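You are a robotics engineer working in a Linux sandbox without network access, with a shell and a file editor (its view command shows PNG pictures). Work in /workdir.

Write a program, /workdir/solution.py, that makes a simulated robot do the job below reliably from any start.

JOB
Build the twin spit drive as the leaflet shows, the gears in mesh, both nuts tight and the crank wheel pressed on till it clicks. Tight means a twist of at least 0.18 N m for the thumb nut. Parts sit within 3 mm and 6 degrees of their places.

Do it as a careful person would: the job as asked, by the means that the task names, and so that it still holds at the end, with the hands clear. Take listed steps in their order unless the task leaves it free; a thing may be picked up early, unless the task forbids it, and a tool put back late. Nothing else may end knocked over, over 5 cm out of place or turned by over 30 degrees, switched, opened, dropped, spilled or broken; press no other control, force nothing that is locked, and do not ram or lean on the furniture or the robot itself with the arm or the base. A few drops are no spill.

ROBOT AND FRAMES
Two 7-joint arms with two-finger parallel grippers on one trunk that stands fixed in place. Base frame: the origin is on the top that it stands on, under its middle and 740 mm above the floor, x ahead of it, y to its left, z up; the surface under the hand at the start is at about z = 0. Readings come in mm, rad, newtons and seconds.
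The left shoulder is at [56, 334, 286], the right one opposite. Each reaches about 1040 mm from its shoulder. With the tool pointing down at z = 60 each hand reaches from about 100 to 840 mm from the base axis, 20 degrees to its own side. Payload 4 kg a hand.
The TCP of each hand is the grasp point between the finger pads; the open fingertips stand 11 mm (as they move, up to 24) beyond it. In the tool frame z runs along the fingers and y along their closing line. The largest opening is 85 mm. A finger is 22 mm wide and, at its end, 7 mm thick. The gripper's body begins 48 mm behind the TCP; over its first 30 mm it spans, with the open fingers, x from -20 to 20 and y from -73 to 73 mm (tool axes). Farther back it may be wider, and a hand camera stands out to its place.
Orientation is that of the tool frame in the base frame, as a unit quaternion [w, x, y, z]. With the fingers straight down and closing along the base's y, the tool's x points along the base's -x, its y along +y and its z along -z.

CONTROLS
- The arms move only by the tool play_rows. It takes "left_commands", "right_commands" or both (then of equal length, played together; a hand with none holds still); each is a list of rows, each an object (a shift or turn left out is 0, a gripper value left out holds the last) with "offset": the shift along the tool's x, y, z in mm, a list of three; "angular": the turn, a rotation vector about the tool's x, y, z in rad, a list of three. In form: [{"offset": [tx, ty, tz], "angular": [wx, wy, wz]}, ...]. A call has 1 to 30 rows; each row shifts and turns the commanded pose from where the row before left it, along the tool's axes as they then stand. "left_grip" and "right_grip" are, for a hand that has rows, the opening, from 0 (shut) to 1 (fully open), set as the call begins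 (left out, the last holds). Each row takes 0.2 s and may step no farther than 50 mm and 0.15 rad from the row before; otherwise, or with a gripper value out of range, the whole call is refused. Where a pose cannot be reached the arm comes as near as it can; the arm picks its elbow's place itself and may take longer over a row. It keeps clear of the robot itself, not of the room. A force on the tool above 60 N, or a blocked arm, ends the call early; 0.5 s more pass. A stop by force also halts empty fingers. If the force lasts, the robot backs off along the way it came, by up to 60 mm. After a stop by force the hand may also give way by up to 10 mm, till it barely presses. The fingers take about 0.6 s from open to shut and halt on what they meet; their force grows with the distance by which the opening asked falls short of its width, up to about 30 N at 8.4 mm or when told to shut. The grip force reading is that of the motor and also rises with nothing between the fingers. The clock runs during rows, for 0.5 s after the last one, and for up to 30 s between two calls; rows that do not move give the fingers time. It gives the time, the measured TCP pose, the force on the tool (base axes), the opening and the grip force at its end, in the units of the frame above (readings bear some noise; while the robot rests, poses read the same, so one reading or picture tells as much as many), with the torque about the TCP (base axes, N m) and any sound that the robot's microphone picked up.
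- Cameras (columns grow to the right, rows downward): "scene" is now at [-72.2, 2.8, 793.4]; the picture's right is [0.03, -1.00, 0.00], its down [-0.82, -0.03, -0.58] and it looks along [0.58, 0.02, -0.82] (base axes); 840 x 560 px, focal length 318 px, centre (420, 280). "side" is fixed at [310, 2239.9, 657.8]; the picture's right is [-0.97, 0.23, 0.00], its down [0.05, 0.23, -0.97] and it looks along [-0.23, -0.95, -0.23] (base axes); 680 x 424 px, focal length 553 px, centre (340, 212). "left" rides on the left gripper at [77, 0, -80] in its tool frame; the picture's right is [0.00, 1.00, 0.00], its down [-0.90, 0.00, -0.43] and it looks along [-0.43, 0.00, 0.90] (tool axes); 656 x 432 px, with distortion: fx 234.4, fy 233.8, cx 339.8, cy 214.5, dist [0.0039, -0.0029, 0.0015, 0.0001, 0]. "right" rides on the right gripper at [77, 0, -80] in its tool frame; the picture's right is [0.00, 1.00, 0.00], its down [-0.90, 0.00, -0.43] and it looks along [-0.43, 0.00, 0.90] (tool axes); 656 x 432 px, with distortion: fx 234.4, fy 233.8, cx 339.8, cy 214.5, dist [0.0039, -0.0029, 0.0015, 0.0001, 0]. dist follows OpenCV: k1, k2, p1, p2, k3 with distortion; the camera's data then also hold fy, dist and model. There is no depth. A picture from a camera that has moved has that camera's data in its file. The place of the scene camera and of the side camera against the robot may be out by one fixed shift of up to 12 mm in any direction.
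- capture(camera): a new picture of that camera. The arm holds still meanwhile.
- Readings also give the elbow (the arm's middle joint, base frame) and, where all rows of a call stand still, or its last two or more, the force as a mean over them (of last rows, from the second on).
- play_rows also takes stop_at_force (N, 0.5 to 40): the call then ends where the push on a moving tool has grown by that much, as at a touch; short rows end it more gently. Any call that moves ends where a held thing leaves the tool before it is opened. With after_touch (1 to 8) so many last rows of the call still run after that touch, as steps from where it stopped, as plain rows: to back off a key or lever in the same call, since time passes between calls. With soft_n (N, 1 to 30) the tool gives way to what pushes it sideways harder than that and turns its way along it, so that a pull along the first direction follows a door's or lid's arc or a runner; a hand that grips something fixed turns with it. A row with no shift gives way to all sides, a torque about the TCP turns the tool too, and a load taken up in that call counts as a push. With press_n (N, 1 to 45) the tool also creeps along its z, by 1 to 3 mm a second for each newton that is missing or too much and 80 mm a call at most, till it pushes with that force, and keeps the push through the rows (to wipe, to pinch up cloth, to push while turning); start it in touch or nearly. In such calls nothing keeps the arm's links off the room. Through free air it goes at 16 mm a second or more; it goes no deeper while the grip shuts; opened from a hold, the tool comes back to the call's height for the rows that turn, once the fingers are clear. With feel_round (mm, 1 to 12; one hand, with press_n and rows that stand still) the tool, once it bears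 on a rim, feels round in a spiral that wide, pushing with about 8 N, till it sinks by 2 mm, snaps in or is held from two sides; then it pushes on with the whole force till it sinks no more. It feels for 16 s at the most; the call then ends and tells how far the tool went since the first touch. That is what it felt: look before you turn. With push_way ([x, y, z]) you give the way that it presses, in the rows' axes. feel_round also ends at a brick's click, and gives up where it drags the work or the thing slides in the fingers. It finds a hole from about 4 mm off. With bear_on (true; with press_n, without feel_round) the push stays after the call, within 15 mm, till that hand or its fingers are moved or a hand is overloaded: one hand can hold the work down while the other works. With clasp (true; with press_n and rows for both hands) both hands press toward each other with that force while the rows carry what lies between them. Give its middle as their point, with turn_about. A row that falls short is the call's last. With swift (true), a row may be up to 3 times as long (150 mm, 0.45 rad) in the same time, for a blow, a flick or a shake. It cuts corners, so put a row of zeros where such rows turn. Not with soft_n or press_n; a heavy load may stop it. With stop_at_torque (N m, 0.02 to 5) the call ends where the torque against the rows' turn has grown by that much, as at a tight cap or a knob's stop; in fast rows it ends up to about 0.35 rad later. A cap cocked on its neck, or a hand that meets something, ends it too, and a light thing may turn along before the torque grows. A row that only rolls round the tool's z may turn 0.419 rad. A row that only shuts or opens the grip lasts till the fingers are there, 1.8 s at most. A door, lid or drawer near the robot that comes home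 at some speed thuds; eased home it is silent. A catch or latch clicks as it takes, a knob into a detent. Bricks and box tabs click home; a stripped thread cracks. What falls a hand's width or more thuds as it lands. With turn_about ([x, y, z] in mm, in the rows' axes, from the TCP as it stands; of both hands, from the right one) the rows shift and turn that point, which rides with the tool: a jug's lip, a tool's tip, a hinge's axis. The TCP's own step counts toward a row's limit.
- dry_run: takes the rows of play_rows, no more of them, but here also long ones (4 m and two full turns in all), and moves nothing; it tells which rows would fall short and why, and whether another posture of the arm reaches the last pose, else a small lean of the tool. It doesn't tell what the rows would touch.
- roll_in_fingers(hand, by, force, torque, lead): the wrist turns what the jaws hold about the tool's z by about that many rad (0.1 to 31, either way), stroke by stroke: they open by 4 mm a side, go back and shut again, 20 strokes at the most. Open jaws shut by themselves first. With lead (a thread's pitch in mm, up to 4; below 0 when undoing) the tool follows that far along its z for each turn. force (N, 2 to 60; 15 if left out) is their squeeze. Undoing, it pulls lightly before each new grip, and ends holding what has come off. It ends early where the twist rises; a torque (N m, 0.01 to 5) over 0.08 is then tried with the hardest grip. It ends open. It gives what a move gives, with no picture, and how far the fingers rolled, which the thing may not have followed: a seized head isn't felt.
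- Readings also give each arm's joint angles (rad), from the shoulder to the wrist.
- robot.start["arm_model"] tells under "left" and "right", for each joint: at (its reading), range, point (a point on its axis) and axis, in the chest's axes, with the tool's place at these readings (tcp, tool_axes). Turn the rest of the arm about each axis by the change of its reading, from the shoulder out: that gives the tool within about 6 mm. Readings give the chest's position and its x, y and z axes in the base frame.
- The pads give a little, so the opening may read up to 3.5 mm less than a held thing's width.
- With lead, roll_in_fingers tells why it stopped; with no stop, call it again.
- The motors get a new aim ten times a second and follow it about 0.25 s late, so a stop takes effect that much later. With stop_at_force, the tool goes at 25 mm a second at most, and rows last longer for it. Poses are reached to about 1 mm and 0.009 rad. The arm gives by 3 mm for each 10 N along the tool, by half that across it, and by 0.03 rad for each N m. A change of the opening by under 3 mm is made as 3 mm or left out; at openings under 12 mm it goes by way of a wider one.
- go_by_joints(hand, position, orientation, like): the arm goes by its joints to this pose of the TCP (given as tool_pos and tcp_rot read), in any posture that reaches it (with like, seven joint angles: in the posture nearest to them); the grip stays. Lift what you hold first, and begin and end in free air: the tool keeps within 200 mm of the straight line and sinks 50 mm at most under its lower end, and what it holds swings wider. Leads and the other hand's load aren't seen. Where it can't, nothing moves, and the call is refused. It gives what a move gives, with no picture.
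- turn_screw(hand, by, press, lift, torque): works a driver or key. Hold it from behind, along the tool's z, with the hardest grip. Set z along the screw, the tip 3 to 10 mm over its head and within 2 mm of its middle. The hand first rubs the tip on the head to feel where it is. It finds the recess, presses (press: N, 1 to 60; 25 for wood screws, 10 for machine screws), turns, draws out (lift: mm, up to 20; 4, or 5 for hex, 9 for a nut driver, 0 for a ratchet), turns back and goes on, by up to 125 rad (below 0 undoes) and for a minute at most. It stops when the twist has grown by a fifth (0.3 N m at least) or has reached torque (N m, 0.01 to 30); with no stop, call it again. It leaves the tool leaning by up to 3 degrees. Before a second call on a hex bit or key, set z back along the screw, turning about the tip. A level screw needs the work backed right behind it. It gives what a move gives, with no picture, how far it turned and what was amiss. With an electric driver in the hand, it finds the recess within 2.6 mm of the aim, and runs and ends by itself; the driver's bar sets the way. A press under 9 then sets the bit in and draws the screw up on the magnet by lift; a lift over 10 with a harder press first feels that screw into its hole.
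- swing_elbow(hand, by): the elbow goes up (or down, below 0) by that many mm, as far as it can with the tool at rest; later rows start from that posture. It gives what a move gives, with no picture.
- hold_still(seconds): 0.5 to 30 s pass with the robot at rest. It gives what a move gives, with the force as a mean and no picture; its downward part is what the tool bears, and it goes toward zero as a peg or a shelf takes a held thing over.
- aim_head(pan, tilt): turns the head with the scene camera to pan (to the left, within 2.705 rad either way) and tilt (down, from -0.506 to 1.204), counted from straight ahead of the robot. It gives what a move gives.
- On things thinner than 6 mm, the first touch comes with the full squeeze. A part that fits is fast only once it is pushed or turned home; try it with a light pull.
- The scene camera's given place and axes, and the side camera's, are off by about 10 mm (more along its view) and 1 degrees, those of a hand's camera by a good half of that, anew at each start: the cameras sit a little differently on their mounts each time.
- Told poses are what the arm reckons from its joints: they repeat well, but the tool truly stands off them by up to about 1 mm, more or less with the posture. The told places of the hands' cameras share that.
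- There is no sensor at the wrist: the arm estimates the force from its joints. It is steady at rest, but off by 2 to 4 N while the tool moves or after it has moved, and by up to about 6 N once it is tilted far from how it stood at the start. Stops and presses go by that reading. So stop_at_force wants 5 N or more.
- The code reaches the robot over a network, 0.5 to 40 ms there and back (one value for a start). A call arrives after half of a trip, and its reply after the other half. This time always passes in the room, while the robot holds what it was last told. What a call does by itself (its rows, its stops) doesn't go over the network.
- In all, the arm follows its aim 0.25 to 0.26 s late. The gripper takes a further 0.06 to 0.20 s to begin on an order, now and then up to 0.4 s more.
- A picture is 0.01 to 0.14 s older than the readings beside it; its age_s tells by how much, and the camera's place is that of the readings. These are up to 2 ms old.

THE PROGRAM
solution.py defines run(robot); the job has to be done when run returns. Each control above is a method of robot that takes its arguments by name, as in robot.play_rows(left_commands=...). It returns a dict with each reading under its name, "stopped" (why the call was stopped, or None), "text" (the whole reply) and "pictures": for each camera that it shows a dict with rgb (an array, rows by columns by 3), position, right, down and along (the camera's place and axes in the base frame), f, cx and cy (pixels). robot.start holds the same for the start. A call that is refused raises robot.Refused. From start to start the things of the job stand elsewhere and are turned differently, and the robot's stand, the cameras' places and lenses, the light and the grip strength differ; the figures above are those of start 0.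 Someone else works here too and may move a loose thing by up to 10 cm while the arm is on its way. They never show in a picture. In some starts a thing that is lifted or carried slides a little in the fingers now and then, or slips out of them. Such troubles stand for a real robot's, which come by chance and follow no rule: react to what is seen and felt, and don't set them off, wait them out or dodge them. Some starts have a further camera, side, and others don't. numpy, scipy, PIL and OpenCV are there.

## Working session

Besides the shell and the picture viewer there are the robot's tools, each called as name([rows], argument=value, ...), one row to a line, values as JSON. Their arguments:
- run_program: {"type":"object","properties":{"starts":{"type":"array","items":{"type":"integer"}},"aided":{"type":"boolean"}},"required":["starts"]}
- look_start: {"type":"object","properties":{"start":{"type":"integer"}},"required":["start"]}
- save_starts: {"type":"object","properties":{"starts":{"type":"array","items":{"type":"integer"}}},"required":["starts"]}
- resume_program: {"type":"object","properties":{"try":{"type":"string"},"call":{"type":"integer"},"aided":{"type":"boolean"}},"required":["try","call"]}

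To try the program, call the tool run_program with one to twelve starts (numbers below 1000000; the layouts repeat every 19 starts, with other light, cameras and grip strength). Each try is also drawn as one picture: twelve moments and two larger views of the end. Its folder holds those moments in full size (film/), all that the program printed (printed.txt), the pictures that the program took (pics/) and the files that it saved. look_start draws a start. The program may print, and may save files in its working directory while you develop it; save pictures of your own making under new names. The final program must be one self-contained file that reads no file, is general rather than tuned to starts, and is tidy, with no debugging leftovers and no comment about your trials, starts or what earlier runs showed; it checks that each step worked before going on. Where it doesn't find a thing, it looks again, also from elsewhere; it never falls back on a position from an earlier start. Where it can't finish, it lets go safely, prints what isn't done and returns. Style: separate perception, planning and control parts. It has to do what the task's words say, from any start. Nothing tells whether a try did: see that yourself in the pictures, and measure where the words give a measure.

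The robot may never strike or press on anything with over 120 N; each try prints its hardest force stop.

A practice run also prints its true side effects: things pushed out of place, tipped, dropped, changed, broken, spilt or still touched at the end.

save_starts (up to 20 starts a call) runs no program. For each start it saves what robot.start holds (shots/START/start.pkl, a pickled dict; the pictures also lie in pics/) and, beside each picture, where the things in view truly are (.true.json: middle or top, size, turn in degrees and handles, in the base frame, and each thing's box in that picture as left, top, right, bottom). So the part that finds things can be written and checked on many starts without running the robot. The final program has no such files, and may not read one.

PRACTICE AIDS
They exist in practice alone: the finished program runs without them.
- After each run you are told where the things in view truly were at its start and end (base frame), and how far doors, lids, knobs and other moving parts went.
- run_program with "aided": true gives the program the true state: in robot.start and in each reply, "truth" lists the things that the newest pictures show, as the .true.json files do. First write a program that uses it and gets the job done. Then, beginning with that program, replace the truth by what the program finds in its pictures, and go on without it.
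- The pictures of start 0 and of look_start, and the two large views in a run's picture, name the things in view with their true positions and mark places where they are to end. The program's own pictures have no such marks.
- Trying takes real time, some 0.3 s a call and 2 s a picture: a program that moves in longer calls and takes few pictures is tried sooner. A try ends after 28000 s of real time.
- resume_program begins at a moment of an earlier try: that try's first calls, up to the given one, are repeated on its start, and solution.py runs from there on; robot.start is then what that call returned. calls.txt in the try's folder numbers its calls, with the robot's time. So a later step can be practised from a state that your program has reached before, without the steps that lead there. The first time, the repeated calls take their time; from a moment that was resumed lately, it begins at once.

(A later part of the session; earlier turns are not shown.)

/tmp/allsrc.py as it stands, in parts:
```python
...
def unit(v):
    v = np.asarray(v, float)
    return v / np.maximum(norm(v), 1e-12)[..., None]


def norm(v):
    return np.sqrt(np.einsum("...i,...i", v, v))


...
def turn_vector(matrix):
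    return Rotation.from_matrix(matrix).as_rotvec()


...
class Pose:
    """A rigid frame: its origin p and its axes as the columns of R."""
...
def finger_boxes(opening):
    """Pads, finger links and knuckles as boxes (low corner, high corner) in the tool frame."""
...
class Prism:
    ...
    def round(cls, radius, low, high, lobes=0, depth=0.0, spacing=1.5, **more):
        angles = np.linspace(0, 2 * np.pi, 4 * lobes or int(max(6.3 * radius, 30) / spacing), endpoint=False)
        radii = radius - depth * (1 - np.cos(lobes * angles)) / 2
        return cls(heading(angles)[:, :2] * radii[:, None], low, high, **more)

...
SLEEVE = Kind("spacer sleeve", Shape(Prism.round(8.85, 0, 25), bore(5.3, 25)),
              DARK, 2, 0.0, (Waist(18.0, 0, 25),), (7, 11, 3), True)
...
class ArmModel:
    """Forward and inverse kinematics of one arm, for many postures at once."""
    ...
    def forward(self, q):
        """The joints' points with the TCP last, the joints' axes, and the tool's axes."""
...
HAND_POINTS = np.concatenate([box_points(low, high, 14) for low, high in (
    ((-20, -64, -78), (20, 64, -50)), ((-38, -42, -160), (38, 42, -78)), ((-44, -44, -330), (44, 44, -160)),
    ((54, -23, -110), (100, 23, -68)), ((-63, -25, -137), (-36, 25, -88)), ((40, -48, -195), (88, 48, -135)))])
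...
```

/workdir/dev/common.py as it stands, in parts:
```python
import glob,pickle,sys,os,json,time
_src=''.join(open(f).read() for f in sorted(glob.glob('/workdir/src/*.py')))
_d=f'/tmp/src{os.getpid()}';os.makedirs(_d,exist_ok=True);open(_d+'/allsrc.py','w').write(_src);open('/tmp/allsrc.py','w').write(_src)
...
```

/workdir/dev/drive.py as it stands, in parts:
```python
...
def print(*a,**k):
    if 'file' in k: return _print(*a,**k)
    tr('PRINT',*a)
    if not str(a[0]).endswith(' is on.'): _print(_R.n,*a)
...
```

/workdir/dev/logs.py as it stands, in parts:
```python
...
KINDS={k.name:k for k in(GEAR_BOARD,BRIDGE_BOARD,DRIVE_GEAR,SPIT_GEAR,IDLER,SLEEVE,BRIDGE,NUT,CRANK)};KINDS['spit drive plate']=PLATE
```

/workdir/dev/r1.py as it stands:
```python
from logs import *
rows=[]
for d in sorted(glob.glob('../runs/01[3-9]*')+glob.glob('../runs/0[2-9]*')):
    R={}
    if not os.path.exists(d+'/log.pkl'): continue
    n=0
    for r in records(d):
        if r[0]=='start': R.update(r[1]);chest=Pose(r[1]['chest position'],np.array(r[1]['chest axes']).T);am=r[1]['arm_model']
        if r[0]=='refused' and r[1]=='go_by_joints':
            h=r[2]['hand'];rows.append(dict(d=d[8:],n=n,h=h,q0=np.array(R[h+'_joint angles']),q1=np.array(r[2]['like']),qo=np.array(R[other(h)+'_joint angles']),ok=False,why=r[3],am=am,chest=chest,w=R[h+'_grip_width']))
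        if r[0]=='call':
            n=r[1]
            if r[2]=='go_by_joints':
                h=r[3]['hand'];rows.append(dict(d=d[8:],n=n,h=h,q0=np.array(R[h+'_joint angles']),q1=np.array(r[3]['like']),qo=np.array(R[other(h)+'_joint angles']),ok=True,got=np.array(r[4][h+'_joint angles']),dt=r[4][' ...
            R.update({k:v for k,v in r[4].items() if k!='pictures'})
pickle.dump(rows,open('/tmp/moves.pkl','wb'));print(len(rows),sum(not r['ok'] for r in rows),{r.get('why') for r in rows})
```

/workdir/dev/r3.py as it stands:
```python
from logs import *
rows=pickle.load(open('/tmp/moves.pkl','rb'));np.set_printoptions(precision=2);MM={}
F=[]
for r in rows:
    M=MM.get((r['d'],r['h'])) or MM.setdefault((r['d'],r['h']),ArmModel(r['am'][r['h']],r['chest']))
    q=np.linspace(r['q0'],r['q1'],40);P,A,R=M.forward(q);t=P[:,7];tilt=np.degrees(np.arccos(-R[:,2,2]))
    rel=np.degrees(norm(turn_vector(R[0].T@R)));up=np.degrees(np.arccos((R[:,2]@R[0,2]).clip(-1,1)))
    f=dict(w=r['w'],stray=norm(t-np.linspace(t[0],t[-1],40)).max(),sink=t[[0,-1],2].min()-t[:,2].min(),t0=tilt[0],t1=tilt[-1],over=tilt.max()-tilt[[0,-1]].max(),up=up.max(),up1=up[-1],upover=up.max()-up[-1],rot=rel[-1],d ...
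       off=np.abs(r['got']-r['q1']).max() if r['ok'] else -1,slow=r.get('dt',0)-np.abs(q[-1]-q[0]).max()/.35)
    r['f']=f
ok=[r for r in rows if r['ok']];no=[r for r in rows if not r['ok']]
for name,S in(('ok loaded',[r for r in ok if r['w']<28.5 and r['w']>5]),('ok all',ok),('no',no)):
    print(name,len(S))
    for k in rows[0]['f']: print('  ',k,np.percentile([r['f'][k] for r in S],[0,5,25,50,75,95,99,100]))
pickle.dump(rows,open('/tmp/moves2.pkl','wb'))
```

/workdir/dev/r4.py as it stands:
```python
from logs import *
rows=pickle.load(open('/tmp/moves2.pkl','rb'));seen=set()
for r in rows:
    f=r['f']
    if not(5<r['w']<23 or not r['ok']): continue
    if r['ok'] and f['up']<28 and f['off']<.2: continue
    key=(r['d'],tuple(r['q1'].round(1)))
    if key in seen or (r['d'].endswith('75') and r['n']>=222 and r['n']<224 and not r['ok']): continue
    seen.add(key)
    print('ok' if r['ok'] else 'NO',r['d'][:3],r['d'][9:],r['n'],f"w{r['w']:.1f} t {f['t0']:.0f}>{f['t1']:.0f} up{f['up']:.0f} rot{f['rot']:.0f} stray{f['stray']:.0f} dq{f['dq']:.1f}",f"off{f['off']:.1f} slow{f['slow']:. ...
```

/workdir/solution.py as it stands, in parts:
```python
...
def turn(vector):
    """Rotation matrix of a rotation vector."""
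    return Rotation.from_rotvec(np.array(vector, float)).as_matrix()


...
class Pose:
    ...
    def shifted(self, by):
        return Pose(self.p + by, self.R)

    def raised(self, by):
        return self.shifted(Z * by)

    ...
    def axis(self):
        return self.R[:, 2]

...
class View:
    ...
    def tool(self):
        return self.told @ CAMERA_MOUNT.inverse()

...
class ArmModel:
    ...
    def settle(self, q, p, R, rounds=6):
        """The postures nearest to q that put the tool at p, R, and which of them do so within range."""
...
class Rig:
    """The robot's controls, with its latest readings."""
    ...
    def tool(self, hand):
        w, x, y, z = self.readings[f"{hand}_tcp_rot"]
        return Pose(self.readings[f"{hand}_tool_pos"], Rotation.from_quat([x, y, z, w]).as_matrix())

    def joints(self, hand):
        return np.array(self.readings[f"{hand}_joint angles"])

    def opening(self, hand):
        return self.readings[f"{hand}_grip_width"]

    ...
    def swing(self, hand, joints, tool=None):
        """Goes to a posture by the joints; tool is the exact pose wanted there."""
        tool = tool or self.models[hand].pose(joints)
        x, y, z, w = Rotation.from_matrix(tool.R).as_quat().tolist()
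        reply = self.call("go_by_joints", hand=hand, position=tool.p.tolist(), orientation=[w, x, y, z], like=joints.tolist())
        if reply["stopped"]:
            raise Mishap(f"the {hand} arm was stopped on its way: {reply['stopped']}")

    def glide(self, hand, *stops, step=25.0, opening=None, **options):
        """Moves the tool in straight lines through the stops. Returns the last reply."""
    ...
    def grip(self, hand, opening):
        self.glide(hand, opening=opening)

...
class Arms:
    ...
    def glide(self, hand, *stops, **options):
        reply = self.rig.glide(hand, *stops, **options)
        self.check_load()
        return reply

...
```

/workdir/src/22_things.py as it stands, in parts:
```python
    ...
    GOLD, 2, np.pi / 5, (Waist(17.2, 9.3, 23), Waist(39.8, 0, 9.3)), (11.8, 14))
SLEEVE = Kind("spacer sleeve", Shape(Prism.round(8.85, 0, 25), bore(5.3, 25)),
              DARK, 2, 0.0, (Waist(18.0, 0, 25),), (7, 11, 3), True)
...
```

```bash
cd /workdir/dev; export OMP_NUM_THREADS=1 OPENBLAS_NUM_THREADS=1; python r4.py | paste - -
```

```text
ok 016 39 156 w17.7 t 35>40 up44 rot112 stray12 dq1.8 off0.0 slow1	ok 016 39 157 w17.7 t 40>55 up67 rot112 stray8 dq1.9 off0.0 slow1
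ok 016 43 146 w18.1 t 45>43 up43 rot45 stray20 dq0.6 off0.0 slow1	NO 016 43 146 w18.1 t 43>48 up70 rot71 stray151 dq2.0 
NO 016 43 146 w18.1 t 43>52 up55 rot55 stray87 dq1.5 	ok 016 43 147 w18.1 t 43>42 up48 rot49 stray23 dq1.2 off0.1 slow5
ok 016 43 165 w17.2 t 35>43 up52 rot70 stray5 dq1.1 off0.0 slow1	ok 016 43 166 w17.2 t 43>55 up59 rot70 stray5 dq1.2 off1.1 slow-2
ok 016 43 186 w18.1 t 35>39 up51 rot63 stray12 dq0.8 off0.0 slow1	ok 016 43 187 w18.1 t 39>55 up58 rot64 stray17 dq0.9 off0.0 slow1
ok 016 50 127 w17.6 t 36>21 up44 rot46 stray13 dq0.6 off0.0 slow1	ok 016 50 128 w17.6 t 21>38 up35 rot37 stray17 dq0.7 off0.0 slow1
ok 017 38 322 w17.3 t 36>55 up42 rot44 stray15 dq0.4 off0.1 slow2	ok 017 38 372 w17.7 t 46>24 up60 rot93 stray88 dq1.8 off0.0 slow1
ok 017 38 373 w17.7 t 24>41 up30 rot36 stray11 dq0.7 off0.0 slow1	ok 017 48 250 w17.9 t 24>47 up70 rot76 stray57 dq1.0 off0.0 slow1
NO 018 58 137 w17.3 t 19>57 up48 rot81 stray96 dq1.3 	NO 018 58 137 w17.3 t 19>62 up53 rot84 stray98 dq1.2 
ok 018 58 283 w17.9 t 25>39 up49 rot61 stray11 dq1.0 off0.0 slow1	ok 018 58 284 w17.9 t 39>64 up61 rot63 stray13 dq1.1 off0.0 slow1
ok 018 60 79 w21.1 t 26>12 up36 rot62 stray15 dq0.5 off0.0 slow1	NO 018 64 137 w17.3 t 35>51 up49 rot58 stray40 dq0.9 
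ok 018 64 138 w17.3 t 35>9 up44 rot59 stray66 dq0.9 off0.0 slow3	ok 018 64 139 w17.3 t 9>55 up46 rot56 stray26 dq0.6 off0.0 slow1
ok 018 68 139 w17.6 t 0>0 up0 rot174 stray48 dq2.5 off1.6 slow-3	ok 018 68 224 w18.0 t 30>27 up51 rot51 stray27 dq0.7 off0.0 slow1
ok 018 68 225 w17.2 t 27>61 up46 rot47 stray22 dq0.7 off0.0 slow1	ok 018 68 247 w17.6 t 30>49 up69 rot69 stray61 dq0.9 off0.1 slow2
ok 018 68 248 w17.6 t 49>60 up45 rot109 stray135 dq1.6 off0.0 slow3	NO 018 68 301 w18.0 t 45>41 up88 rot141 stray46 dq3.3 
ok 018 68 302 w18.0 t 45>46 up83 rot110 stray24 dq2.5 off0.0 slow1	ok 018 70 75 w22.0 t 18>19 up18 rot105 stray43 dq0.8 off0.8 slow-1
ok 018 70 93 w22.0 t 25>24 up33 rot35 stray43 dq0.8 off0.0 slow1	NO 018 75 136 w17.7 t 45>49 up94 rot138 stray16 dq4.0 
ok 018 75 137 w17.7 t 45>44 up62 rot114 stray4 dq2.0 off0.0 slow2	NO 018 75 157 w17.3 t 50>89 up78 rot146 stray130 dq1.7 
NO 018 75 157 w17.3 t 50>97 up79 rot139 stray154 dq1.7 	NO 018 75 158 w17.3 t 70>70 up67 rot102 stray58 dq0.9 
NO 018 75 158 w17.3 t 70>78 up60 rot96 stray107 dq1.4 	NO 018 75 158 w17.3 t 70>52 up95 rot156 stray125 dq1.4 
ok 018 75 159 w17.3 t 70>106 up39 rot46 stray93 dq0.8 off0.0 slow2	NO 018 75 159 w17.3 t 106>120 up94 rot94 stray140 dq0.8 
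NO 018 75 159 w17.3 t 106>128 up68 rot68 stray78 dq0.6 	NO 018 75 159 w17.3 t 106>66 up105 rot107 stray145 dq1.6 
NO 018 75 159 w17.3 t 106>121 up64 rot64 stray60 dq0.6 	NO 018 75 159 w17.3 t 106>137 up110 rot115 stray141 dq1.3 
NO 018 75 159 w17.3 t 106>40 up140 rot150 stray155 dq1.7 	ok 018 75 160 w17.3 t 106>51 up111 rot112 stray90 dq1.3 off0.1 slow9
NO 018 75 198 w17.7 t 45>61 up29 rot95 stray146 dq1.2 	NO 018 75 198 w17.7 t 45>43 up12 rot93 stray124 dq1.3 
NO 018 75 198 w17.7 t 45>43 up17 rot98 stray156 dq1.4 	NO 018 75 198 w17.7 t 45>35 up35 rot50 stray89 dq1.1 
NO 018 75 198 w17.7 t 45>34 up14 rot85 stray137 dq1.3 	NO 018 75 198 w17.7 t 45>46 up95 rot140 stray102 dq3.0 
NO 018 75 198 w17.7 t 45>54 up95 rot170 stray65 dq2.2 	NO 018 75 198 w17.7 t 45>52 up93 rot169 stray70 dq2.2 
NO 018 75 198 w17.7 t 45>46 up91 rot157 stray22 dq2.7 	NO 018 75 198 w17.7 t 45>47 up85 rot153 stray12 dq2.0 
NO 018 75 198 w17.7 t 45>47 up85 rot153 stray17 dq1.9 	NO 018 75 198 w17.7 t 45>70 up36 rot86 stray123 dq1.0 
NO 018 75 198 w17.7 t 45>7 up49 rot120 stray143 dq1.6 	NO 018 75 198 w17.7 t 45>47 up44 rot71 stray90 dq1.2 
NO 018 75 198 w17.7 t 45>45 up32 rot40 stray58 dq1.0 	NO 018 75 198 w17.7 t 45>47 up12 rot76 stray108 dq1.2 
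NO 018 75 198 w17.7 t 45>93 up132 rot138 stray146 dq2.4 	NO 018 75 198 w17.7 t 45>78 up121 rot159 stray155 dq2.4 
ok 018 75 199 w17.7 t 45>74 up111 rot146 stray99 dq1.4 off0.0 slow22	ok 018 75 200 w17.7 t 74>55 up35 rot76 stray52 dq1.7 off0.1 slow0
ok 018 75 221 w17.7 t 52>56 up57 rot57 stray151 dq1.1 off0.0 slow1	NO 018 75 221 w17.7 t 56>4 up52 rot53 stray147 dq1.9 
NO 018 75 221 w17.7 t 56>41 up26 rot26 stray38 dq0.7 	NO 018 75 221 w17.7 t 56>16 up46 rot46 stray121 dq1.4 
NO 018 75 221 w17.7 t 56>28 up56 rot64 stray77 dq0.8 	NO 018 75 221 w17.7 t 56>53 up86 rot110 stray68 dq1.3 
NO 018 75 221 w17.7 t 56>50 up95 rot138 stray158 dq1.3 	ok 018 75 223 w17.3 t 80>104 up37 rot43 stray22 dq0.5 off0.1 slow2
ok 018 75 224 w17.3 t 104>79 up113 rot129 stray144 dq1.5 off0.0 slow11	ok 018 75 225 w17.3 t 79>63 up101 rot111 stray69 dq0.8 off0.0 slow2
ok 018 75 226 w17.3 t 62>38 up60 rot103 stray58 dq0.7 off0.0 slow2	NO 018 75 241 w18.1 t 35>55 up89 rot140 stray104 dq3.0 
ok 018 75 242 w18.1 t 35>52 up80 rot104 stray62 dq2.3 off0.0 slow2	
```

```bash
cd /workdir/dev; export OMP_NUM_THREADS=1 OPENBLAS_NUM_THREADS=1; cat > r5.py <<'E'
from logs import *
rows=pickle.load(open('/tmp/moves2.pkl','rb'));MM={};np.set_printoptions(precision=2)
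out=[]
for r in rows:
    if not 5<r['w']<62: continue
    M=MM.get((r['d'],r['h'])) or MM.setdefault((r['d'],r['h']),ArmModel(r['am'][r['h']],r['chest']))
    q=np.linspace(r['q0'],r['q1'],200);P,A,R=M.forward(q);t=P[:,7]
    c=t[0]+R[0]@[0,0,15];loc=np.einsum('nij,ni->nj',R,c-t)
    d=cdist(loc,HAND_POINTS).min()
    k=np.argmax(norm(loc-loc[0])>25)
    out.append((r['ok'],d,r['f']['slow'],unit(loc[k]-loc[0]),r['d'],r['n'],r['w']))
for name,S in(('ok',[o for o in out if o[0]]),('no',[o for o in out if not o[0]])): print(name,len(S),np.percentile([o[1] for o in S],[0,1,5,10,25,50,75,95,100]))
for o in sorted(out,key=lambda o:o[1]):
    if o[0] and o[1]<35: print('ok',round(o[1]),round(o[2]),o[3],o[4],o[5],o[6])
print()
for o in sorted(out,key=lambda o:o[1]):
    if not o[0] and o[1]>25: print('NO',round(o[1]),o[3],o[4],o[5])
E
python r5.py
```

```text
ok 635 [ 0.52  3.69 24.28 37.79 57.72 65.23 65.34 65.34 65.34]
no 81 [ 1.43  1.76  2.01  3.5  23.07 60.52 65.34 65.34 65.34]
ok 1 3 [-0.54  0.27 -0.8 ] 018_start68 248 17.6
ok 1 1 [-0.29 -0.23 -0.93] 018_start70 67 40.4
ok 2 1 [ 0.74 -0.19 -0.65] 018_start75 309 46.0
ok 3 1 [-0.08  0.49 -0.87] 016_start50 168 36.5
ok 3 1 [ 0.14  0.41 -0.9 ] 016_start50 118 36.5
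ok 3 1 [-0.22 -0.52 -0.83] 018_start72 27 40.5
ok 4 1 [ 0.7   0.25 -0.66] 018_start75 254 60.8
ok 4 1 [-0.16 -0.35 -0.92] 017_start48 250 17.9
ok 5 0 [-0.7   0.36 -0.62] 018_start75 200 17.7
ok 5 1 [-0.63  0.02 -0.78] 018_start60 79 21.1
ok 9 1 [ 0.42 -0.52 -0.74] 015_start9 29 36.4
ok 10 1 [-0.26 -0.08 -0.96] 015_start16 28 35.9
ok 10 1 [-0.22 -0.75 -0.62] 013_start25 30 40.5
ok 10 1 [ 0.55 -0.2  -0.81] 018_start68 239 36.4
ok 12 1 [-0.31 -0.07 -0.95] 017_start38 403 60.0
ok 13 1 [ 0.76 -0.32 -0.56] 018_start60 88 34.3
ok 14 1 [-0.01  0.45 -0.89] 018_start68 225 17.2
ok 15 1 [ 0.01  0.74 -0.67] 018_start75 172 36.5
ok 16 1 [-0.47  0.48 -0.74] 014_start8 29 36.5
ok 17 2 [-0.56 -0.11 -0.82] 018_start75 225 17.3
ok 19 1 [-0.04 -0.84 -0.54] 017_start48 613 46.0
ok 19 1 [ 0.33  0.66 -0.67] 018_start68 182 36.4
ok 20 1 [ 0.91 -0.09 -0.41] 016_start39 171 60.8
ok 21 1 [ 0.23 -0.84 -0.5 ] 016_start55 245 52.0
ok 22 1 [-0.7   0.25 -0.67] 016_start43 138 27.2
ok 22 1 [-0.21  0.63 -0.74] 017_start38 209 35.5
ok 22 1 [ 0.21  0.76 -0.61] 017_start38 362 35.5
ok 22 1 [-0.08  0.64 -0.76] 016_start43 187 18.1
ok 23 1 [ 0.88 -0.15 -0.45] 013_start25 237 46.0
ok 23 1 [ 0.04  0.88 -0.47] 016_start43 146 18.1
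ok 24 1 [ 0.21 -0.85 -0.48] 013_start25 135 35.9
ok 24 2 [-0.21 -0.83 -0.51] 017_start48 527 60.5
ok 24 1 [ 0.82 -0.39 -0.43] 016_start50 243 45.6
ok 24 1 [-0.62  0.51 -0.59] 018_start68 294 36.0
ok 25 1 [-0.1  -0.87 -0.49] 016_start43 157 36.4
ok 26 1 [-0.51 -0.14 -0.85] 018_start58 294 60.8
ok 27 1 [ 0.64 -0.49 -0.59] 018_start68 314 60.8
ok 27 1 [ 0.37  0.72 -0.59] 018_start68 224 18.0
ok 28 1 [-0.46 -0.5  -0.73] 014_start4 29 35.7
ok 28 1 [ 0.31  0.64 -0.7 ] 018_start64 139 17.3
ok 28 1 [-0.31 -0.8  -0.51] 018_start64 150 60.5
ok 28 2 [ 0.42  0.82 -0.39] 017_start48 622 26.8
ok 29 1 [-0.45 -0.28 -0.85] 018_start58 293 60.8
ok 29 2 [ 0.45 -0.81 -0.38] 018_start75 223 17.3
ok 29 1 [ 0.12 -0.89 -0.44] 017_start48 652 46.0
ok 29 1 [ 0.45  0.72 -0.53] 018_start60 126 29.3
ok 30 1 [-0.02 -0.46 -0.89] 017_start38 254 40.1
ok 30 1 [-0.52 -0.71 -0.49] 017_start48 612 46.0
ok 32 1 [-0.63 -0.52 -0.57] 018_start64 222 41.8
ok 32 1 [ 0.05 -0.92 -0.39] 017_start48 547 60.5
ok 32 1 [-0.2  -0.89 -0.4 ] 016_start43 362 41.2
ok 33 1 [-0.54  0.66 -0.52] 013_start21 133 36.5
ok 33 1 [ 0.2  -0.87 -0.45] 017_start48 139 40.4
ok 33 1 [-0.01 -0.92 -0.4 ] 016_start43 270 36.4
ok 33 1 [ 0.19 -0.86 -0.47] 017_start48 67 39.6
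ok 33 1 [-0.61  0.52 -0.6 ] 018_start72 126 36.4
ok 34 1 [-0.12  0.89 -0.44] 018_start70 31 40.4
ok 34 1 [-0.04 -0.92 -0.4 ] 017_start48 211 35.2
ok 34 1 [-0.44 -0.8  -0.42] 018_start60 109 34.3
ok 35 1 [ 0.21  0.89 -0.4 ] 016_start43 289 60.1
ok 35 1 [ 0.02 -0.92 -0.38] 013_start21 27 40.5

NO 39 [-0.25  0.93 -0.27] 018_start75 198
NO 47 [ 0.06 -0.98 -0.18] 018_start75 157
NO 49 [ 0.87 -0.17 -0.46] 018_start75 241
NO 52 [-0.54  0.82 -0.19] 018_start75 198
NO 52 [-0.54  0.82 -0.19] 018_start75 198
NO 52 [-0.54  0.82 -0.19] 018_start75 198
NO 52 [-0.54  0.82 -0.19] 018_start75 198
NO 52 [ 0.98 -0.19 -0.11] 018_start75 223
NO 52 [ 0.01  0.99 -0.12] 018_start75 198
NO 56 [-0.62  0.78 -0.14] 018_start75 198
NO 56 [0. 0. 0.] 018_start75 198
NO 56 [0. 0. 0.] 018_start75 198
NO 56 [0. 0. 0.] 018_start75 198
NO 56 [0. 0. 0.] 018_start75 198
NO 60 [ 0.24 -0.97 -0.01] 018_start58 137
NO 60 [ 0.24 -0.97 -0.01] 018_start58 137
NO 60 [ 0.24 -0.97 -0.01] 018_start58 137
NO 60 [ 0.24 -0.97 -0.01] 018_start58 137
NO 61 [ 0.94  0.29 -0.18] 018_start64 137
NO 61 [ 0.94  0.29 -0.18] 018_start64 137
NO 61 [ 0.94  0.29 -0.18] 018_start64 137
NO 61 [ 0.94  0.29 -0.18] 018_start64 137
NO 61 [ 0.94  0.29 -0.18] 018_start64 137
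NO 61 [-0.11  0.99 -0.01] 018_start75 198
NO 62 [-0.28  0.96 -0.  ] 018_start75 198
NO 62 [-0.31  0.95 -0.01] 018_start75 198
NO 63 [ 0.64 -0.77 -0.04] 018_start75 158
NO 63 [-0.9  -0.42 -0.08] 018_start75 198
NO 63 [-0.11  0.99  0.01] 018_start75 198
NO 63 [ 0.19 -0.98  0.04] 018_start75 157
NO 63 [-0.04  1.    0.02] 018_start75 198
NO 64 [-0.92  0.38 -0.05] 018_start75 198
NO 64 [ 0.69 -0.73 -0.02] 018_start75 158
NO 64 [-0.26  0.97  0.03] 018_start75 198
NO 65 [-0.94  0.33  0.02] 018_start75 198
NO 65 [-0.42  0.91  0.02] 018_start75 198
NO 65 [ 0.94 -0.33 -0.02] 018_start75 158
NO 65 [-0.75 -0.66  0.01] 018_start75 159
NO 65 [-0.3   0.21  0.93] 018_start68 301
NO 65 [0.79 0.57 0.23] 018_start75 159
NO 65 [0.79 0.57 0.23] 018_start75 159
NO 65 [-0.03  0.92  0.38] 018_start75 159
NO 65 [0.81 0.53 0.26] 018_start75 159
NO 65 [0.74 0.66 0.13] 018_start75 159
NO 65 [-0.17  0.97  0.15] 018_start75 198
NO 65 [ 0.3  -0.95  0.08] 018_start58 137
NO 65 [ 0.44 -0.84  0.31] 018_start75 136
NO 65 [ 0.88 -0.47  0.05] 018_start75 222
NO 65 [ 0.54 -0.11  0.83] 018_start75 222
NO 65 [ 0.15 -0.39  0.91] 018_start75 222
NO 65 [ 0.75 -0.55  0.38] 018_start75 223
NO 65 [ 0.28 -0.81  0.51] 018_start75 223
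NO 65 [ 0.51 -0.84  0.17] 018_start75 223
NO 65 [-0.64 -0.47  0.61] 018_start75 223
NO 65 [ 0.47 -0.87  0.16] 018_start75 223
NO 65 [-0.37 -0.63  0.68] 018_start75 223
NO 65 [-0.38 -0.82  0.43] 018_start75 223
NO 65 [-0.38 -0.82  0.43] 018_start75 223
NO 65 [-0.35 -0.85  0.4 ] 018_start75 223
NO 65 [-0.33 -0.87  0.38] 018_start75 223
```

```bash
cd /workdir/dev; export OMP_NUM_THREADS=1 OPENBLAS_NUM_THREADS=1; python - <<'E'
s=open('r1.py').read()
s=s.replace("        if r[0]=='refused'","        if r[0]=='see' and r[2]=='inhand': R['held']=(r[4],r[6])\n        if r[0]=='refused'").replace("am=am,","am=am,held=R.get('held'),F=R.get(h+'_finger_force'),")
open('r1.py','w').write(s)
E
python r1.py; python r3.py >/dev/null 2>&1; cat > r6.py <<'E'
from logs import *
rows=pickle.load(open('/tmp/moves2.pkl','rb'));MM={};np.set_printoptions(precision=2);seen=set();out=[]
for r in rows:
    if not r['held'] or r['held'][0]!='spacer sleeve' or not 14<r['w']<19.5: continue
    key=(r['d'],r['n'],tuple(r['q1'].round(1)))
    if key in seen: continue
    seen.add(key)
    M=MM.get((r['d'],r['h'])) or MM.setdefault((r['d'],r['h']),ArmModel(r['am'][r['h']],r['chest']))
    q=np.linspace(r['q0'],r['q1'],60);P,A,R=M.forward(q);t=P[:,7];held=Pose(*r['held'][1]);C=held(SLEEVE.shape.corners)
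    rel=R.transpose(0,2,1)@R[0];pts=np.einsum('nij,kj->nki',rel,C);c=rel@held(Z*12.5);ax=rel@held.axis
    def pen(pts,boxes): return max((-(np.abs(pts-(np.add(lo,hi))/2)-np.subtract(hi,lo)/2).max(-1)).max() for lo,hi in boxes)
    B=finger_boxes(18);stat=np.einsum('nji,nkj->nki',R,(t[0]+C@R[0].T)[None]-t[:,None])
    out.append((r['ok'],r['d'][9:],r['n'],held(Z*12.5),np.degrees(np.arcsin(held.R[0,2])),pen(pts,B[0::4]),pen(pts,B[2::4]),pen(stat,B[0::4]),pen(stat,B[1::4]),pen(stat,B[2::4]),r['f']['slow'],r['f']['rot']))
for ok in(True,False):
    print(ok,'\n',np.percentile([o[5:10] for o in out if o[0]==ok],[0,10,50,90,100],axis=0))
import collections
G=collections.defaultdict(list)
for o in out: G[(o[1],tuple(o[3].round()),round(o[4]))].append(('' if o[0] else 'X')+f'{o[11]:.0f}')
for k,v in G.items():
    if abs(k[2])>15 or 'X' in ''.join(v): print(k[0],np.array(k[1]),k[2],*v)
E
python r6.py
```

```text
1841 81 {None, 'it found no way there; nothing moved'}
True 
 [[ -1.43 -34.1   -1.22 -11.84 -30.84]
 [ -0.4  -26.    -0.11  -8.4  -24.61]
 [  2.12 -20.64   3.58  -5.01 -19.06]
 [  3.75 -16.13   3.74   1.08  -8.  ]
 [  3.75   1.47   3.75   1.5    9.76]]
False 
 [[  1.12 -27.43  -0.64 -10.19 -27.43]
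 [  2.18 -22.87   0.05 -10.19 -27.43]
 [  3.73 -16.76   3.16  -6.16 -22.66]
 [  3.75  -4.71   3.72   0.59  -3.  ]
 [  3.75   6.14   3.75   1.41   9.99]]
39 [ 1. -0. 27.] 55 112 112
43 [ 5. -0. 21.] -24 65
43 [ 0. -0. 27.] -48 45 X71 X55 49
43 [-4.  0. 31.] 55 70 70
43 [-5. -0. 29.] 55 63 64
43 [-5.  0. 35.] 39 30
43 [-6. -0. 36.] 39 30
43 [-7.  0. 38.] 40 1
50 [-5.  0. 39.] 38 46 37
50 [ 5. -0. 22.] -24 74
38 [ 0. -0. 26.] 55 44
38 [ 1. -0. 29.] 41 93 36
48 [ 1. -0. 28.] -47 28 76
58 [ 0. -0. 22.] 24 10
58 [ 4.  0. 24.] -75 X81 X84 135
58 [-1.  0. 20.] -90 3 2
58 [-0. -0. 20.] -89 5
58 [-1. -0. 19.] -90 5
58 [ 0. -0. 21.] -90 2 2
58 [-0.  0. 19.] -90 4
58 [-0. -0. 18.] -90 3
58 [-9.  0. 25.] 64 61 63
64 [ 0. -0. 24.] 55 X58 59 56
68 [ 0. -0. 20.] -90 15
68 [-1. -0. 20.] -89 10
68 [-0. -0. 20.] -89 45
68 [ 0. -0. 22.] 61 51 47
68 [-2. -0. 23.] 60 69 109
68 [-1. -0. 23.] -75 21
68 [ 0. -0. 28.] 41 X141 110 36
75 [ 1. -0. 22.] 24 42 46
75 [-1.  0. 22.] -49 X138 114 113
75 [-4.  0. 27.] -50 15
75 [-4.  0. 28.] -50 X146 X139 84 X102 X96 X156 46 X94 X68 X107 X64 X115 X150 112 41
75 [-1. -0. 25.] 63 3
75 [ 1. -0. 26.] -46 X95 X93 X98 X50 X85 X140 X170 X169 X157 X153 X153 X86 X120 X71 X40 X76 X138 X159 146 76 11
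75 [-1.  0. 31.] -52 15
75 [-1.  0. 30.] -52 57 X53 X26 X46 X64 X110 X138 86 X79 X101 X85 43 X115 X118 X142 X126 X86 X136 X129 X82 X87 X89 X66 X70 X72 X125 129 111 103
75 [-4. -0. 26.] 55 X140 104 40
```

```bash
cd /workdir; export OMP_NUM_THREADS=1 OPENBLAS_NUM_THREADS=1; sed -n '196,200p' runs/018_start75/calls.txt | cut -c1-160; python - <<'E'
import pickle,numpy as np
rows=pickle.load(open('/tmp/moves.pkl','rb')) if False else None
E
cd dev; python - <<'E'
from logs import *
rows=pickle.load(open('/tmp/moves.pkl','rb'))
G=[r['q1'].round(3).tolist() for r in rows if r['d']=='018_start75' and r['n']==198 and not r['ok']]
src=''.join(open(f).read() for f in sorted(glob.glob('/workdir/src/*.py')))
open('/workdir/solution.py','w').write(src+f'''

G={[G[i] for i in (0,1,3,8,14)]}
AM={rows[[r['d'] for r in rows].index('018_start75')]['am']}
def run(robot):
    h='right';st=dict(robot.start)
    class Wr:
        start={{**st,'arm_model':AM,'pictures':{{}}}};Refused=robot.Refused
        def __getattr__(s,n): return getattr(robot,n)
    if 'right_tool_pos' not in st: Wr.start.update(robot.hold_still(seconds=0.5));Wr.start['pictures']={{}}
    rig=Rig(Wr());M=rig.models[h];q0=rig.joints(h);t0=rig.tool(h);print(t0.p,t0.axis.round(2),rig.opening(h))
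    def tryq(q):
        try: rig.swing(h,q)
        except Refusal: return 'X'
        try: rig.swing(h,q0)
        except Refusal:
            rig.glide(h,t0);return 'ok(backX)'
        return 'ok'
    for g in G:
        o=[]
        for f in(1,.6,.3,.12):
            o.append(tryq(q0+f*(np.array(g)-q0)))
            if o[-1]!='X': break
        print('leg',o,rig.opening(h))
    for name,ax in(('x',X),('y',Y),('z',Z)):
        o=[]
        for s in(1,-1):
            p=t0.shifted(ax*120*s) if name!='z' else t0.raised(100+80*s)
            q,ok=M.settle(q0[None],p.p,p.R[None],30);o.append(tryq(q[0]) if ok[0] else '-')
        print('shift',name,o,rig.opening(h))
    for name,ax in(('worldz',Z),('toolz',t0.axis),('tooly',t0.R[:,1])):
        o=[]
        for a in(.6,-.6,1.2,-1.2):
            p=Pose(t0.p+Z*30,turn(ax*a)@t0.R)
            if name=='tooly' and p.axis[2]>-.5: o.append('-');continue
            q,ok=M.settle(q0[None],p.p,p.R[None],30);o.append(tryq(q[0]) if ok[0] else '-')
        print('turn',name,o,rig.opening(h))
    rig.grip(h,40)
    print('empty',[tryq(np.array(g)) for g in G[:3]])
''')
E
```

```text
196 467.3 s play_rows
197 469.5 s play_rows
198 469.5 s capture
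199 495.6 s go_by_joints
200 500.5 s go_by_joints
```

resume_program(try="018_start75", call=198)

```text
start 75: the program ran to its end; ended at 656 s after 54 calls; force stops 0; side effects: none; picture: runs/019_start75/film.png
truly, at the start (base frame, mm): spit drive plate middle [541.0, 7.0, 30.0], turned -26.0 degrees; spit gear middle [476.0, -438.0, 31.0], turned -176.0 degrees; idler gear middle [424.0, -340.0, 22.0], turned -126.0 degrees; drive gear middle [590.0, -290.0, 35.0], turned -10.0 degrees; idler gear middle [511.0, -285.0, 22.0], turned 158.0 degrees; spit gear middle [620.0, -188.0, 28.0], turned -145.0 degrees; spacer sleeve middle [633.0, 184.0, 9.0], turned 92.0 degrees; spacer sleeve middle [600.0, 253.0, 23.0], turned -123.0 degrees; bearing bridge middle [452.0, 310.0, 24.0], turned 92.0 degrees; thumb nut middle [527.0, 457.0, 11.0], turned 8.0 degrees; thumb nut middle [516.0, 277.0, 17.0], turned 92.0 degrees; crank wheel middle [604.0, 323.0, 27.0], turned 157.0 degrees; bridge board middle [510.0, 312.0, 10.0], turned 92.0 degrees; gear board middle [511.0, -315.0, 9.0], turned 89.0 degrees; spit drive leaflet middle [190.0, 53.0, 133.0], turned 87.0 degrees
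truly, at the end (base frame, mm): spit drive plate middle [541.0, 7.0, 30.0], turned -26.0 degrees; spit gear middle [610.0, -30.0, 36.0], turned -150.0 degrees; idler gear middle [514.0, 43.0, 27.0], turned -129.0 degrees; drive gear middle [539.0, 3.0, 40.0], turned -3.0 degrees; idler gear middle [585.0, 8.0, 27.0], turned -144.0 degrees; spit gear middle [469.0, 38.0, 36.0], turned -124.0 degrees; spacer sleeve middle [436.0, -100.0, 9.0], turned 2.0 degrees; spacer sleeve middle [651.0, -51.0, 28.0], turned -41.0 degrees; bearing bridge middle [452.0, 310.0, 24.0], turned 92.0 degrees; thumb nut middle [527.0, 457.0, 11.0], turned 8.0 degrees; thumb nut middle [516.0, 277.0, 17.0], turned 92.0 degrees; crank wheel middle [604.0, 323.0, 27.0], turned 157.0 degrees; gear board middle [511.0, -315.0, 9.0], turned 89.0 degrees; spit drive leaflet middle [190.0, 53.0, 133.0], turned 87.0 degrees; bridge board middle [510.0, 312.0, 10.0], turned 92.0 degrees; plate board middle [355.0, 210.0, -177.0], turned 90.0 degrees
[481.6 -81.1 117.2] [ 0.71 -0.05 -0.7 ] 17.7
leg ['X', 'ok'] 17.7
leg ['X', 'ok'] 17.3
leg ['X', 'ok'] 17.3
leg ['X', 'ok'] 17.3
leg ['X', 'ok'] 17.3
shift x ['ok', 'ok'] 17.3
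shift y ['ok', 'ok'] 17.3
shift z ['ok', 'ok'] 17.3
turn worldz ['ok', 'ok', 'ok', 'ok'] 17.3
turn toolz ['ok', 'ok', 'ok', 'ok'] 17.3
turn tooly ['-', 'ok', '-', 'ok'] 17.3
empty ['ok', 'ok', 'ok']
```

```bash
cd /workdir/dev; export OMP_NUM_THREADS=1 OPENBLAS_NUM_THREADS=1; cat > r7.py <<'E'
from logs import *
rows=pickle.load(open('/tmp/moves2.pkl','rb'));MM={};np.set_printoptions(precision=1);out=[]
W={k.name:k for k in KINDS.values()}
for r in rows:
    if not r['held'] or not any(-3<r['w']-w.width<1.5 for w in W[r['held'][0]].waists): continue
    M=MM.get((r['d'],r['h'])) or MM.setdefault((r['d'],r['h']),ArmModel(r['am'][r['h']],r['chest']))
    q=np.linspace(r['q0'],r['q1'],60);P,A,R=M.forward(q);t=P[:,7];held=Pose(*r['held'][1])
    sl=R[0]@turn(np.linspace(0,1,60)[:,None]*turn_vector(R[0].T@R[-1]));dev=np.degrees(norm(turn_vector(sl.transpose(0,2,1)@R))).max()
    ax=R@held.axis;tl=np.degrees(np.arccos(np.abs(ax[:,2]).clip(0,1)))
    swing=np.degrees(np.arccos((ax@ax[0]).clip(-1,1)));ang=np.degrees(np.arccos((R[:,:,2]@R[0,:,2]).clip(-1,1)))
    y=np.degrees(np.arccos(np.abs(R[:,:,1]@R[0,:,1]).clip(-1,1)))
    out.append((r['ok'],dev,tl.max()-tl[[0,-1]].max(),tl[0],tl[-1],swing.max(),ang.max(),y.max(),norm(t[-1]-t[0]),r['f']['stray'],np.degrees(np.abs(np.arcsin(R[:,2,1]))).max(),r['held'][0]=='spacer sleeve'))
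print('dev tiltover t0 t1 swing toolswing yswing dist stray roll')
for ok,sl in((True,False),(True,True),(False,True)):
    S=[o[1:-1] for o in out if o[0]==ok and o[-1]==sl];print(ok,sl,len(S),'\n',np.percentile(S,[0,10,50,90,100],axis=0))
E
python r7.py
```

```text
dev tiltover t0 t1 swing toolswing yswing dist stray roll
True False 183 
 [[  0.    0.    0.    0.    0.    0.    0.5   1.5   0.    0. ]
 [  0.    0.    0.    0.    0.    0.2   5.3  82.    3.9   0.1]
 [  0.4   0.    0.7   0.    1.    1.3  35.6 289.5  24.2   0.4]
 [  4.7   1.8  22.6   6.3  23.7  24.   87.9 430.6  54.1   8.9]
 [177.2   8.2  89.9  90.   65.7  61.7  89.9 565.8  88.5  67. ]]
True True 93 
 [[  0.    0.    0.    0.    0.    0.1   1.5   3.6   0.1   0.1]
 [  0.1   0.    0.    0.    0.    0.6   4.5  10.8   2.    0.2]
 [  3.2   0.   44.    1.2  12.9  17.   42.4 202.1  19.6   4.6]
 [ 11.1   2.   89.7  90.   66.6  47.3  89.6 455.3  68.6  48.3]
 [179.6  28.1  90.   90.  134.8  85.7  90.  712.2 151.2  84.9]]
False True 81 
 [[  3.3   0.    0.2   0.    6.5   6.8  16.3   5.9  12.2   7.6]
 [  3.8   0.   57.5  20.1  19.6  15.8  37.9 141.1  39.8  33.6]
 [ 10.    0.3  69.6  60.3  69.6  39.9  82.3 288.6  89.4  53.8]
 [ 22.6   8.4  89.6  84.4  95.5  93.8  89.8 596.2 147.4  70.4]
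 [179.8  29.1  89.9  90.  113.9 115.3  90.  858.3 158.2  87. ]]
```

```bash
cd /workdir/dev; export OMP_NUM_THREADS=1 OPENBLAS_NUM_THREADS=1; awk '$1>=126 && $1<=250' ../runs/018_start75/trace.txt | grep -v "REFUSED" | grep -v "\. go_b" | cut -c1-150 | awk '!/\. play/ || /press|stop/' | head -90; cat tr.py
```

```text
126 plate [-0.71 -0.41  0.03] 0.03 
126 on_post spacer sleeve [0.13 0.33 1.31] t0.3 L0.48
126 PRINT The spacer sleeve is on.
126 === step 6 spacer sleeve t 269.9 real 603
126 plan pick spacer sleeve right [616.36 187.87  28.65] tilt45 open36 c10.2 pitch45 2s
130 follow spacer sleeve [622.17 182.91   8.85] t90.0 y91.9 L0.39
131   . play r {n: 6, stop_at_force: 8} [619.6, 188.0, 53.7] F [-0.1, 0.5, -1.3] w 36.5 t 284.4  
131 gap 1.0
132 follow spacer sleeve [621.76 182.81   8.85] t90.0 y91.9 L0.52
133   . play r {n: 7, stop_at_force: 8} [618.5, 185.1, 28.5] F [-0.9, 0.6, -1.6] w 36.5 t 286.5  
133 gap -0.2
136 inhand spacer sleeve [ 5.89 -0.   33.93] -> [ 8.41  0.05 30.48] pitch -44.9->-49.1 roll -0.0 a0.89
136 plan place right [417.66  71.04  41.32] tilt49 open30 c6.5
139 inhand spacer sleeve [ 8.41  0.05 30.48] -> [ 6.56  0.16 34.68] pitch -49.1->-50.4 roll -0.2 a0.95
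139 plate [-0.53 -1.11  0.38] -0.14 
140   . play r {n: 4, stop_at_force: 8} [414.3, 73.9, 94.8] F [-1.9, 2.6, -0.7] w 17.7 t 305.4  
140 gap 0.3
141 inhand spacer sleeve [ 6.56  0.16 34.68] -> [ 6.    0.16 35.39] pitch -50.4->-50.3 roll -0.2 a0.94
141 plate [-1.   -0.54  1.02] -0.12 
142   . play r {n: 19, stop_at_force: 8} [413.0, 76.0, 86.6] F [-0.2, 0.9, -1.5] w 17.7 t 307.6 stopped in row 7 (right hand): the force on the tool c
142 gap 43.4
143   . play r {n: 28, press_n: 6} [413.6, 76.6, 86.5] F [-0.6, 0.8, 6.3] w 17.7 t 313.7  
144   . play r {n: 28, press_n: 6} [413.7, 76.7, 86.5] F [1.1, 1.7, 6.7] w 17.7 t 319.9  
145   . play r {n: 28, press_n: 6} [413.1, 76.4, 86.5] F [-1.0, 0.7, 6.3] w 17.7 t 326.0  
146   . play r {n: 28, press_n: 6} [413.5, 76.6, 86.5] F [-1.0, 1.6, 6.6] w 17.7 t 332.2  
147 plan place right [419.61  78.71  42.21] tilt50 open30 c8.2
149 inhand spacer sleeve [ 6.    0.16 35.39] -> [ 5.88  0.1  35.78] pitch -50.3->-50.3 roll -0.2 a0.91
149 plate [-0.38  0.14  1.  ] -0.09 
150   . play r {n: 4, stop_at_force: 8} [419.1, 79.4, 95.6] F [0.8, 4.0, -3.5] w 17.7 t 337.3  
150 gap 0.2
151 inhand spacer sleeve [ 5.88  0.1  35.78] -> [ 5.79  0.13 35.9 ] pitch -50.3->-50.3 roll -0.2 a0.92
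151 plate [-0.53  0.8   1.37] -0.14 
152   . play r {n: 19, stop_at_force: 8} [418.9, 80.2, 86.5] F [1.5, 3.3, -1.1] w 17.7 t 339.5 stopped in row 7 (right hand): the force on the tool ch
152 gap 42.7
153   . play r {n: 28, press_n: 6} [418.9, 80.7, 86.1] F [0.6, 1.4, 6.1] w 17.7 t 345.6  
154   . play r {n: 28, press_n: 6} [420.1, 78.0, 74.9] F [-2.5, -3.1, 6.4] w 17.7 t 351.8  
155   . play r {n: 28, press_n: 6} [420.2, 77.9, 74.6] F [-0.2, -5.4, 6.7] w 17.7 t 357.9  
156   . play r {n: 28, press_n: 6} [420.2, 77.9, 74.6] F [-0.7, -5.3, 5.5] w 17.7 t 364.0  
157 plan place right [419.44  79.19  42.4 ] tilt50 open30 c9.9
158 plan place right [419.44  79.19  42.4 ] tilt50 open30 c10.7
159 PRINT Trying again: the spacer sleeve does not go on.
159 plan place None
159 plan place right [483.74 -87.16  32.76] tilt40 open30 c3.5
162 inhand spacer sleeve [ 5.79  0.13 35.9 ] -> [ 3.73  0.12 39.63] pitch -50.3->-50.4 roll -0.0 a0.83
163   . play r {n: 9, stop_at_force: 8} [483.1, -86.6, 49.0] F [-1.0, 0.3, 0.4] w 17.3 t 394.4  
163 gap -0.0
164   . play r {n: 6, stop_at_force: 8} [482.1, -87.9, 32.8] F [-0.8, -1.2, 0.6] w 17.3 t 396.1  
164 gap -4.2
167 follow spacer sleeve [508.1  -85.25   5.77] t90.0 y88.6 L0.62
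167 plan pick spacer sleeve left [484.88 -85.62  29.39] tilt25 open36 c17.1 pitch65 1s
173 follow spacer sleeve [507.05 -84.28   8.85] t90.0 y88.8 L0.54
174   . play l {n: 6, stop_at_force: 8} [483.6, -85.6, 53.2] F [-0.6, 0.0, 0.3] w 36.5 t 422.5  
174 gap 0.3
175 follow spacer sleeve [505.7  -83.62   8.82] t90.0 y88.8 L0.55
176   . play l {n: 6, stop_at_force: 8} [482.5, -83.2, 32.2] F [0.9, 0.4, -0.6] w 36.5 t 424.4  
176 gap -0.2
179 inhand spacer sleeve [-11.11   0.    30.92] -> [-12.11  -0.06  31.01] pitch 64.8->63.4 roll 0.1 a0.89
179 plan place None
179 plan place None
179 PRINT Trying again: the spacer sleeve can't reach its place as it is held.
179 plan place None
179 plan place left [486.43 -87.19  31.13] tilt27 open30 c4.0
181 inhand spacer sleeve [-12.11  -0.06  31.01] -> [-12.09   0.02  30.9 ] pitch 63.4->63.6 roll -0.1 a0.83
182   . play l {n: 10, stop_at_force: 8} [485.9, -87.8, 42.7] F [0.4, -0.9, 0.4] w 18.1 t 436.5  
182 gap -0.4
183   . play l {n: 6, stop_at_force: 8} [486.7, -87.2, 31.0] F [-1.3, 1.9, 7.1] w 18.1 t 438.2  
183 gap -0.1
186 follow spacer sleeve [512.24 -87.17   8.84] t90.0 y90.0 L0.51
186 plan pick spacer sleeve right [480.34 -85.88  28.75] tilt45 open36 c11.8 pitch45 2s
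192 follow spacer sleeve [513.57 -88.44   8.84] t90.0 y90.5 L0.47
193   . play r {n: 6, stop_at_force: 8} [481.4, -86.6, 51.3] F [-0.5, -1.1, 0.5] w 36.5 t 464.1  
193 gap -0.0
194 follow spacer sleeve [513.67 -88.42   8.85] t90.0 y90.6 L0.52
195   . play r {n: 7, stop_at_force: 8} [482.1, -86.4, 28.5] F [0.0, 1.0, -2.7] w 36.5 t 466.2  
195 gap -0.3
198 inhand spacer sleeve [ 8.79 -0.   36.47] -> [ 9.74 -0.05 35.1 ] pitch -45.1->-45.5 roll 0.0 a0.77
198 plan place right [417.31  71.65  46.54] tilt46 open30 c5.3
198 plan place right [417.31  71.65  46.54] tilt46 open30 c6.4
198 plan place right [417.31  71.65  46.54] tilt46 open30 c6.5
198 plan place right [417.31  71.65  46.54] tilt46 open30 c6.8
198 PRINT Trying again: the spacer sleeve does not go on.
198 plan place right [482.88 -78.08  31.54] tilt46 open30 c3.9
198 PRINT While setting it down: the right arm finds no way.
198 plan place right [417.31  71.65  46.54] tilt46 open30 c6.8
198 plan place right [417.31  71.65  46.54] tilt46 open30 c7.9
202 inhand spacer sleeve [ 9.74 -0.05 35.1 ] -> [ 9.76 -0.06 37.25] pitch -45.5->-51.7 roll -0.1 a0.88
202 plate [-0.55 -1.55  0.59] -0.21 
203   . play r {n: 4, stop_at_force: 8} [414.6, 74.3, 97.9] F [-0.1, -0.1, -3.6] w 17.7 t 504.8  
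203 gap -0.4
204 inhand spacer sleeve [ 9.76 -0.06 37.25] -> [ 8.85  0.02 38.54] pitch -51.7->-52.0 roll 0.0 a0.87
from logs import *
d,name,a,b='/workdir/runs/'+sys.argv[1],sys.argv[2],int(sys.argv[3]),int(sys.argv[4]);last=None;t=0
for r in records(d):
    if r[0]=='call' and a<=r[1]<=b:
        t=r[4].get('clock',t)
        o=[([round(x) for x in t['centre']],t.get('tilt'),t.get('yaw')) for t in r[4].get('truth',[]) if t['name'].startswith(name)]
        if o and o!=last: print(r[1],t,o);last=o
```

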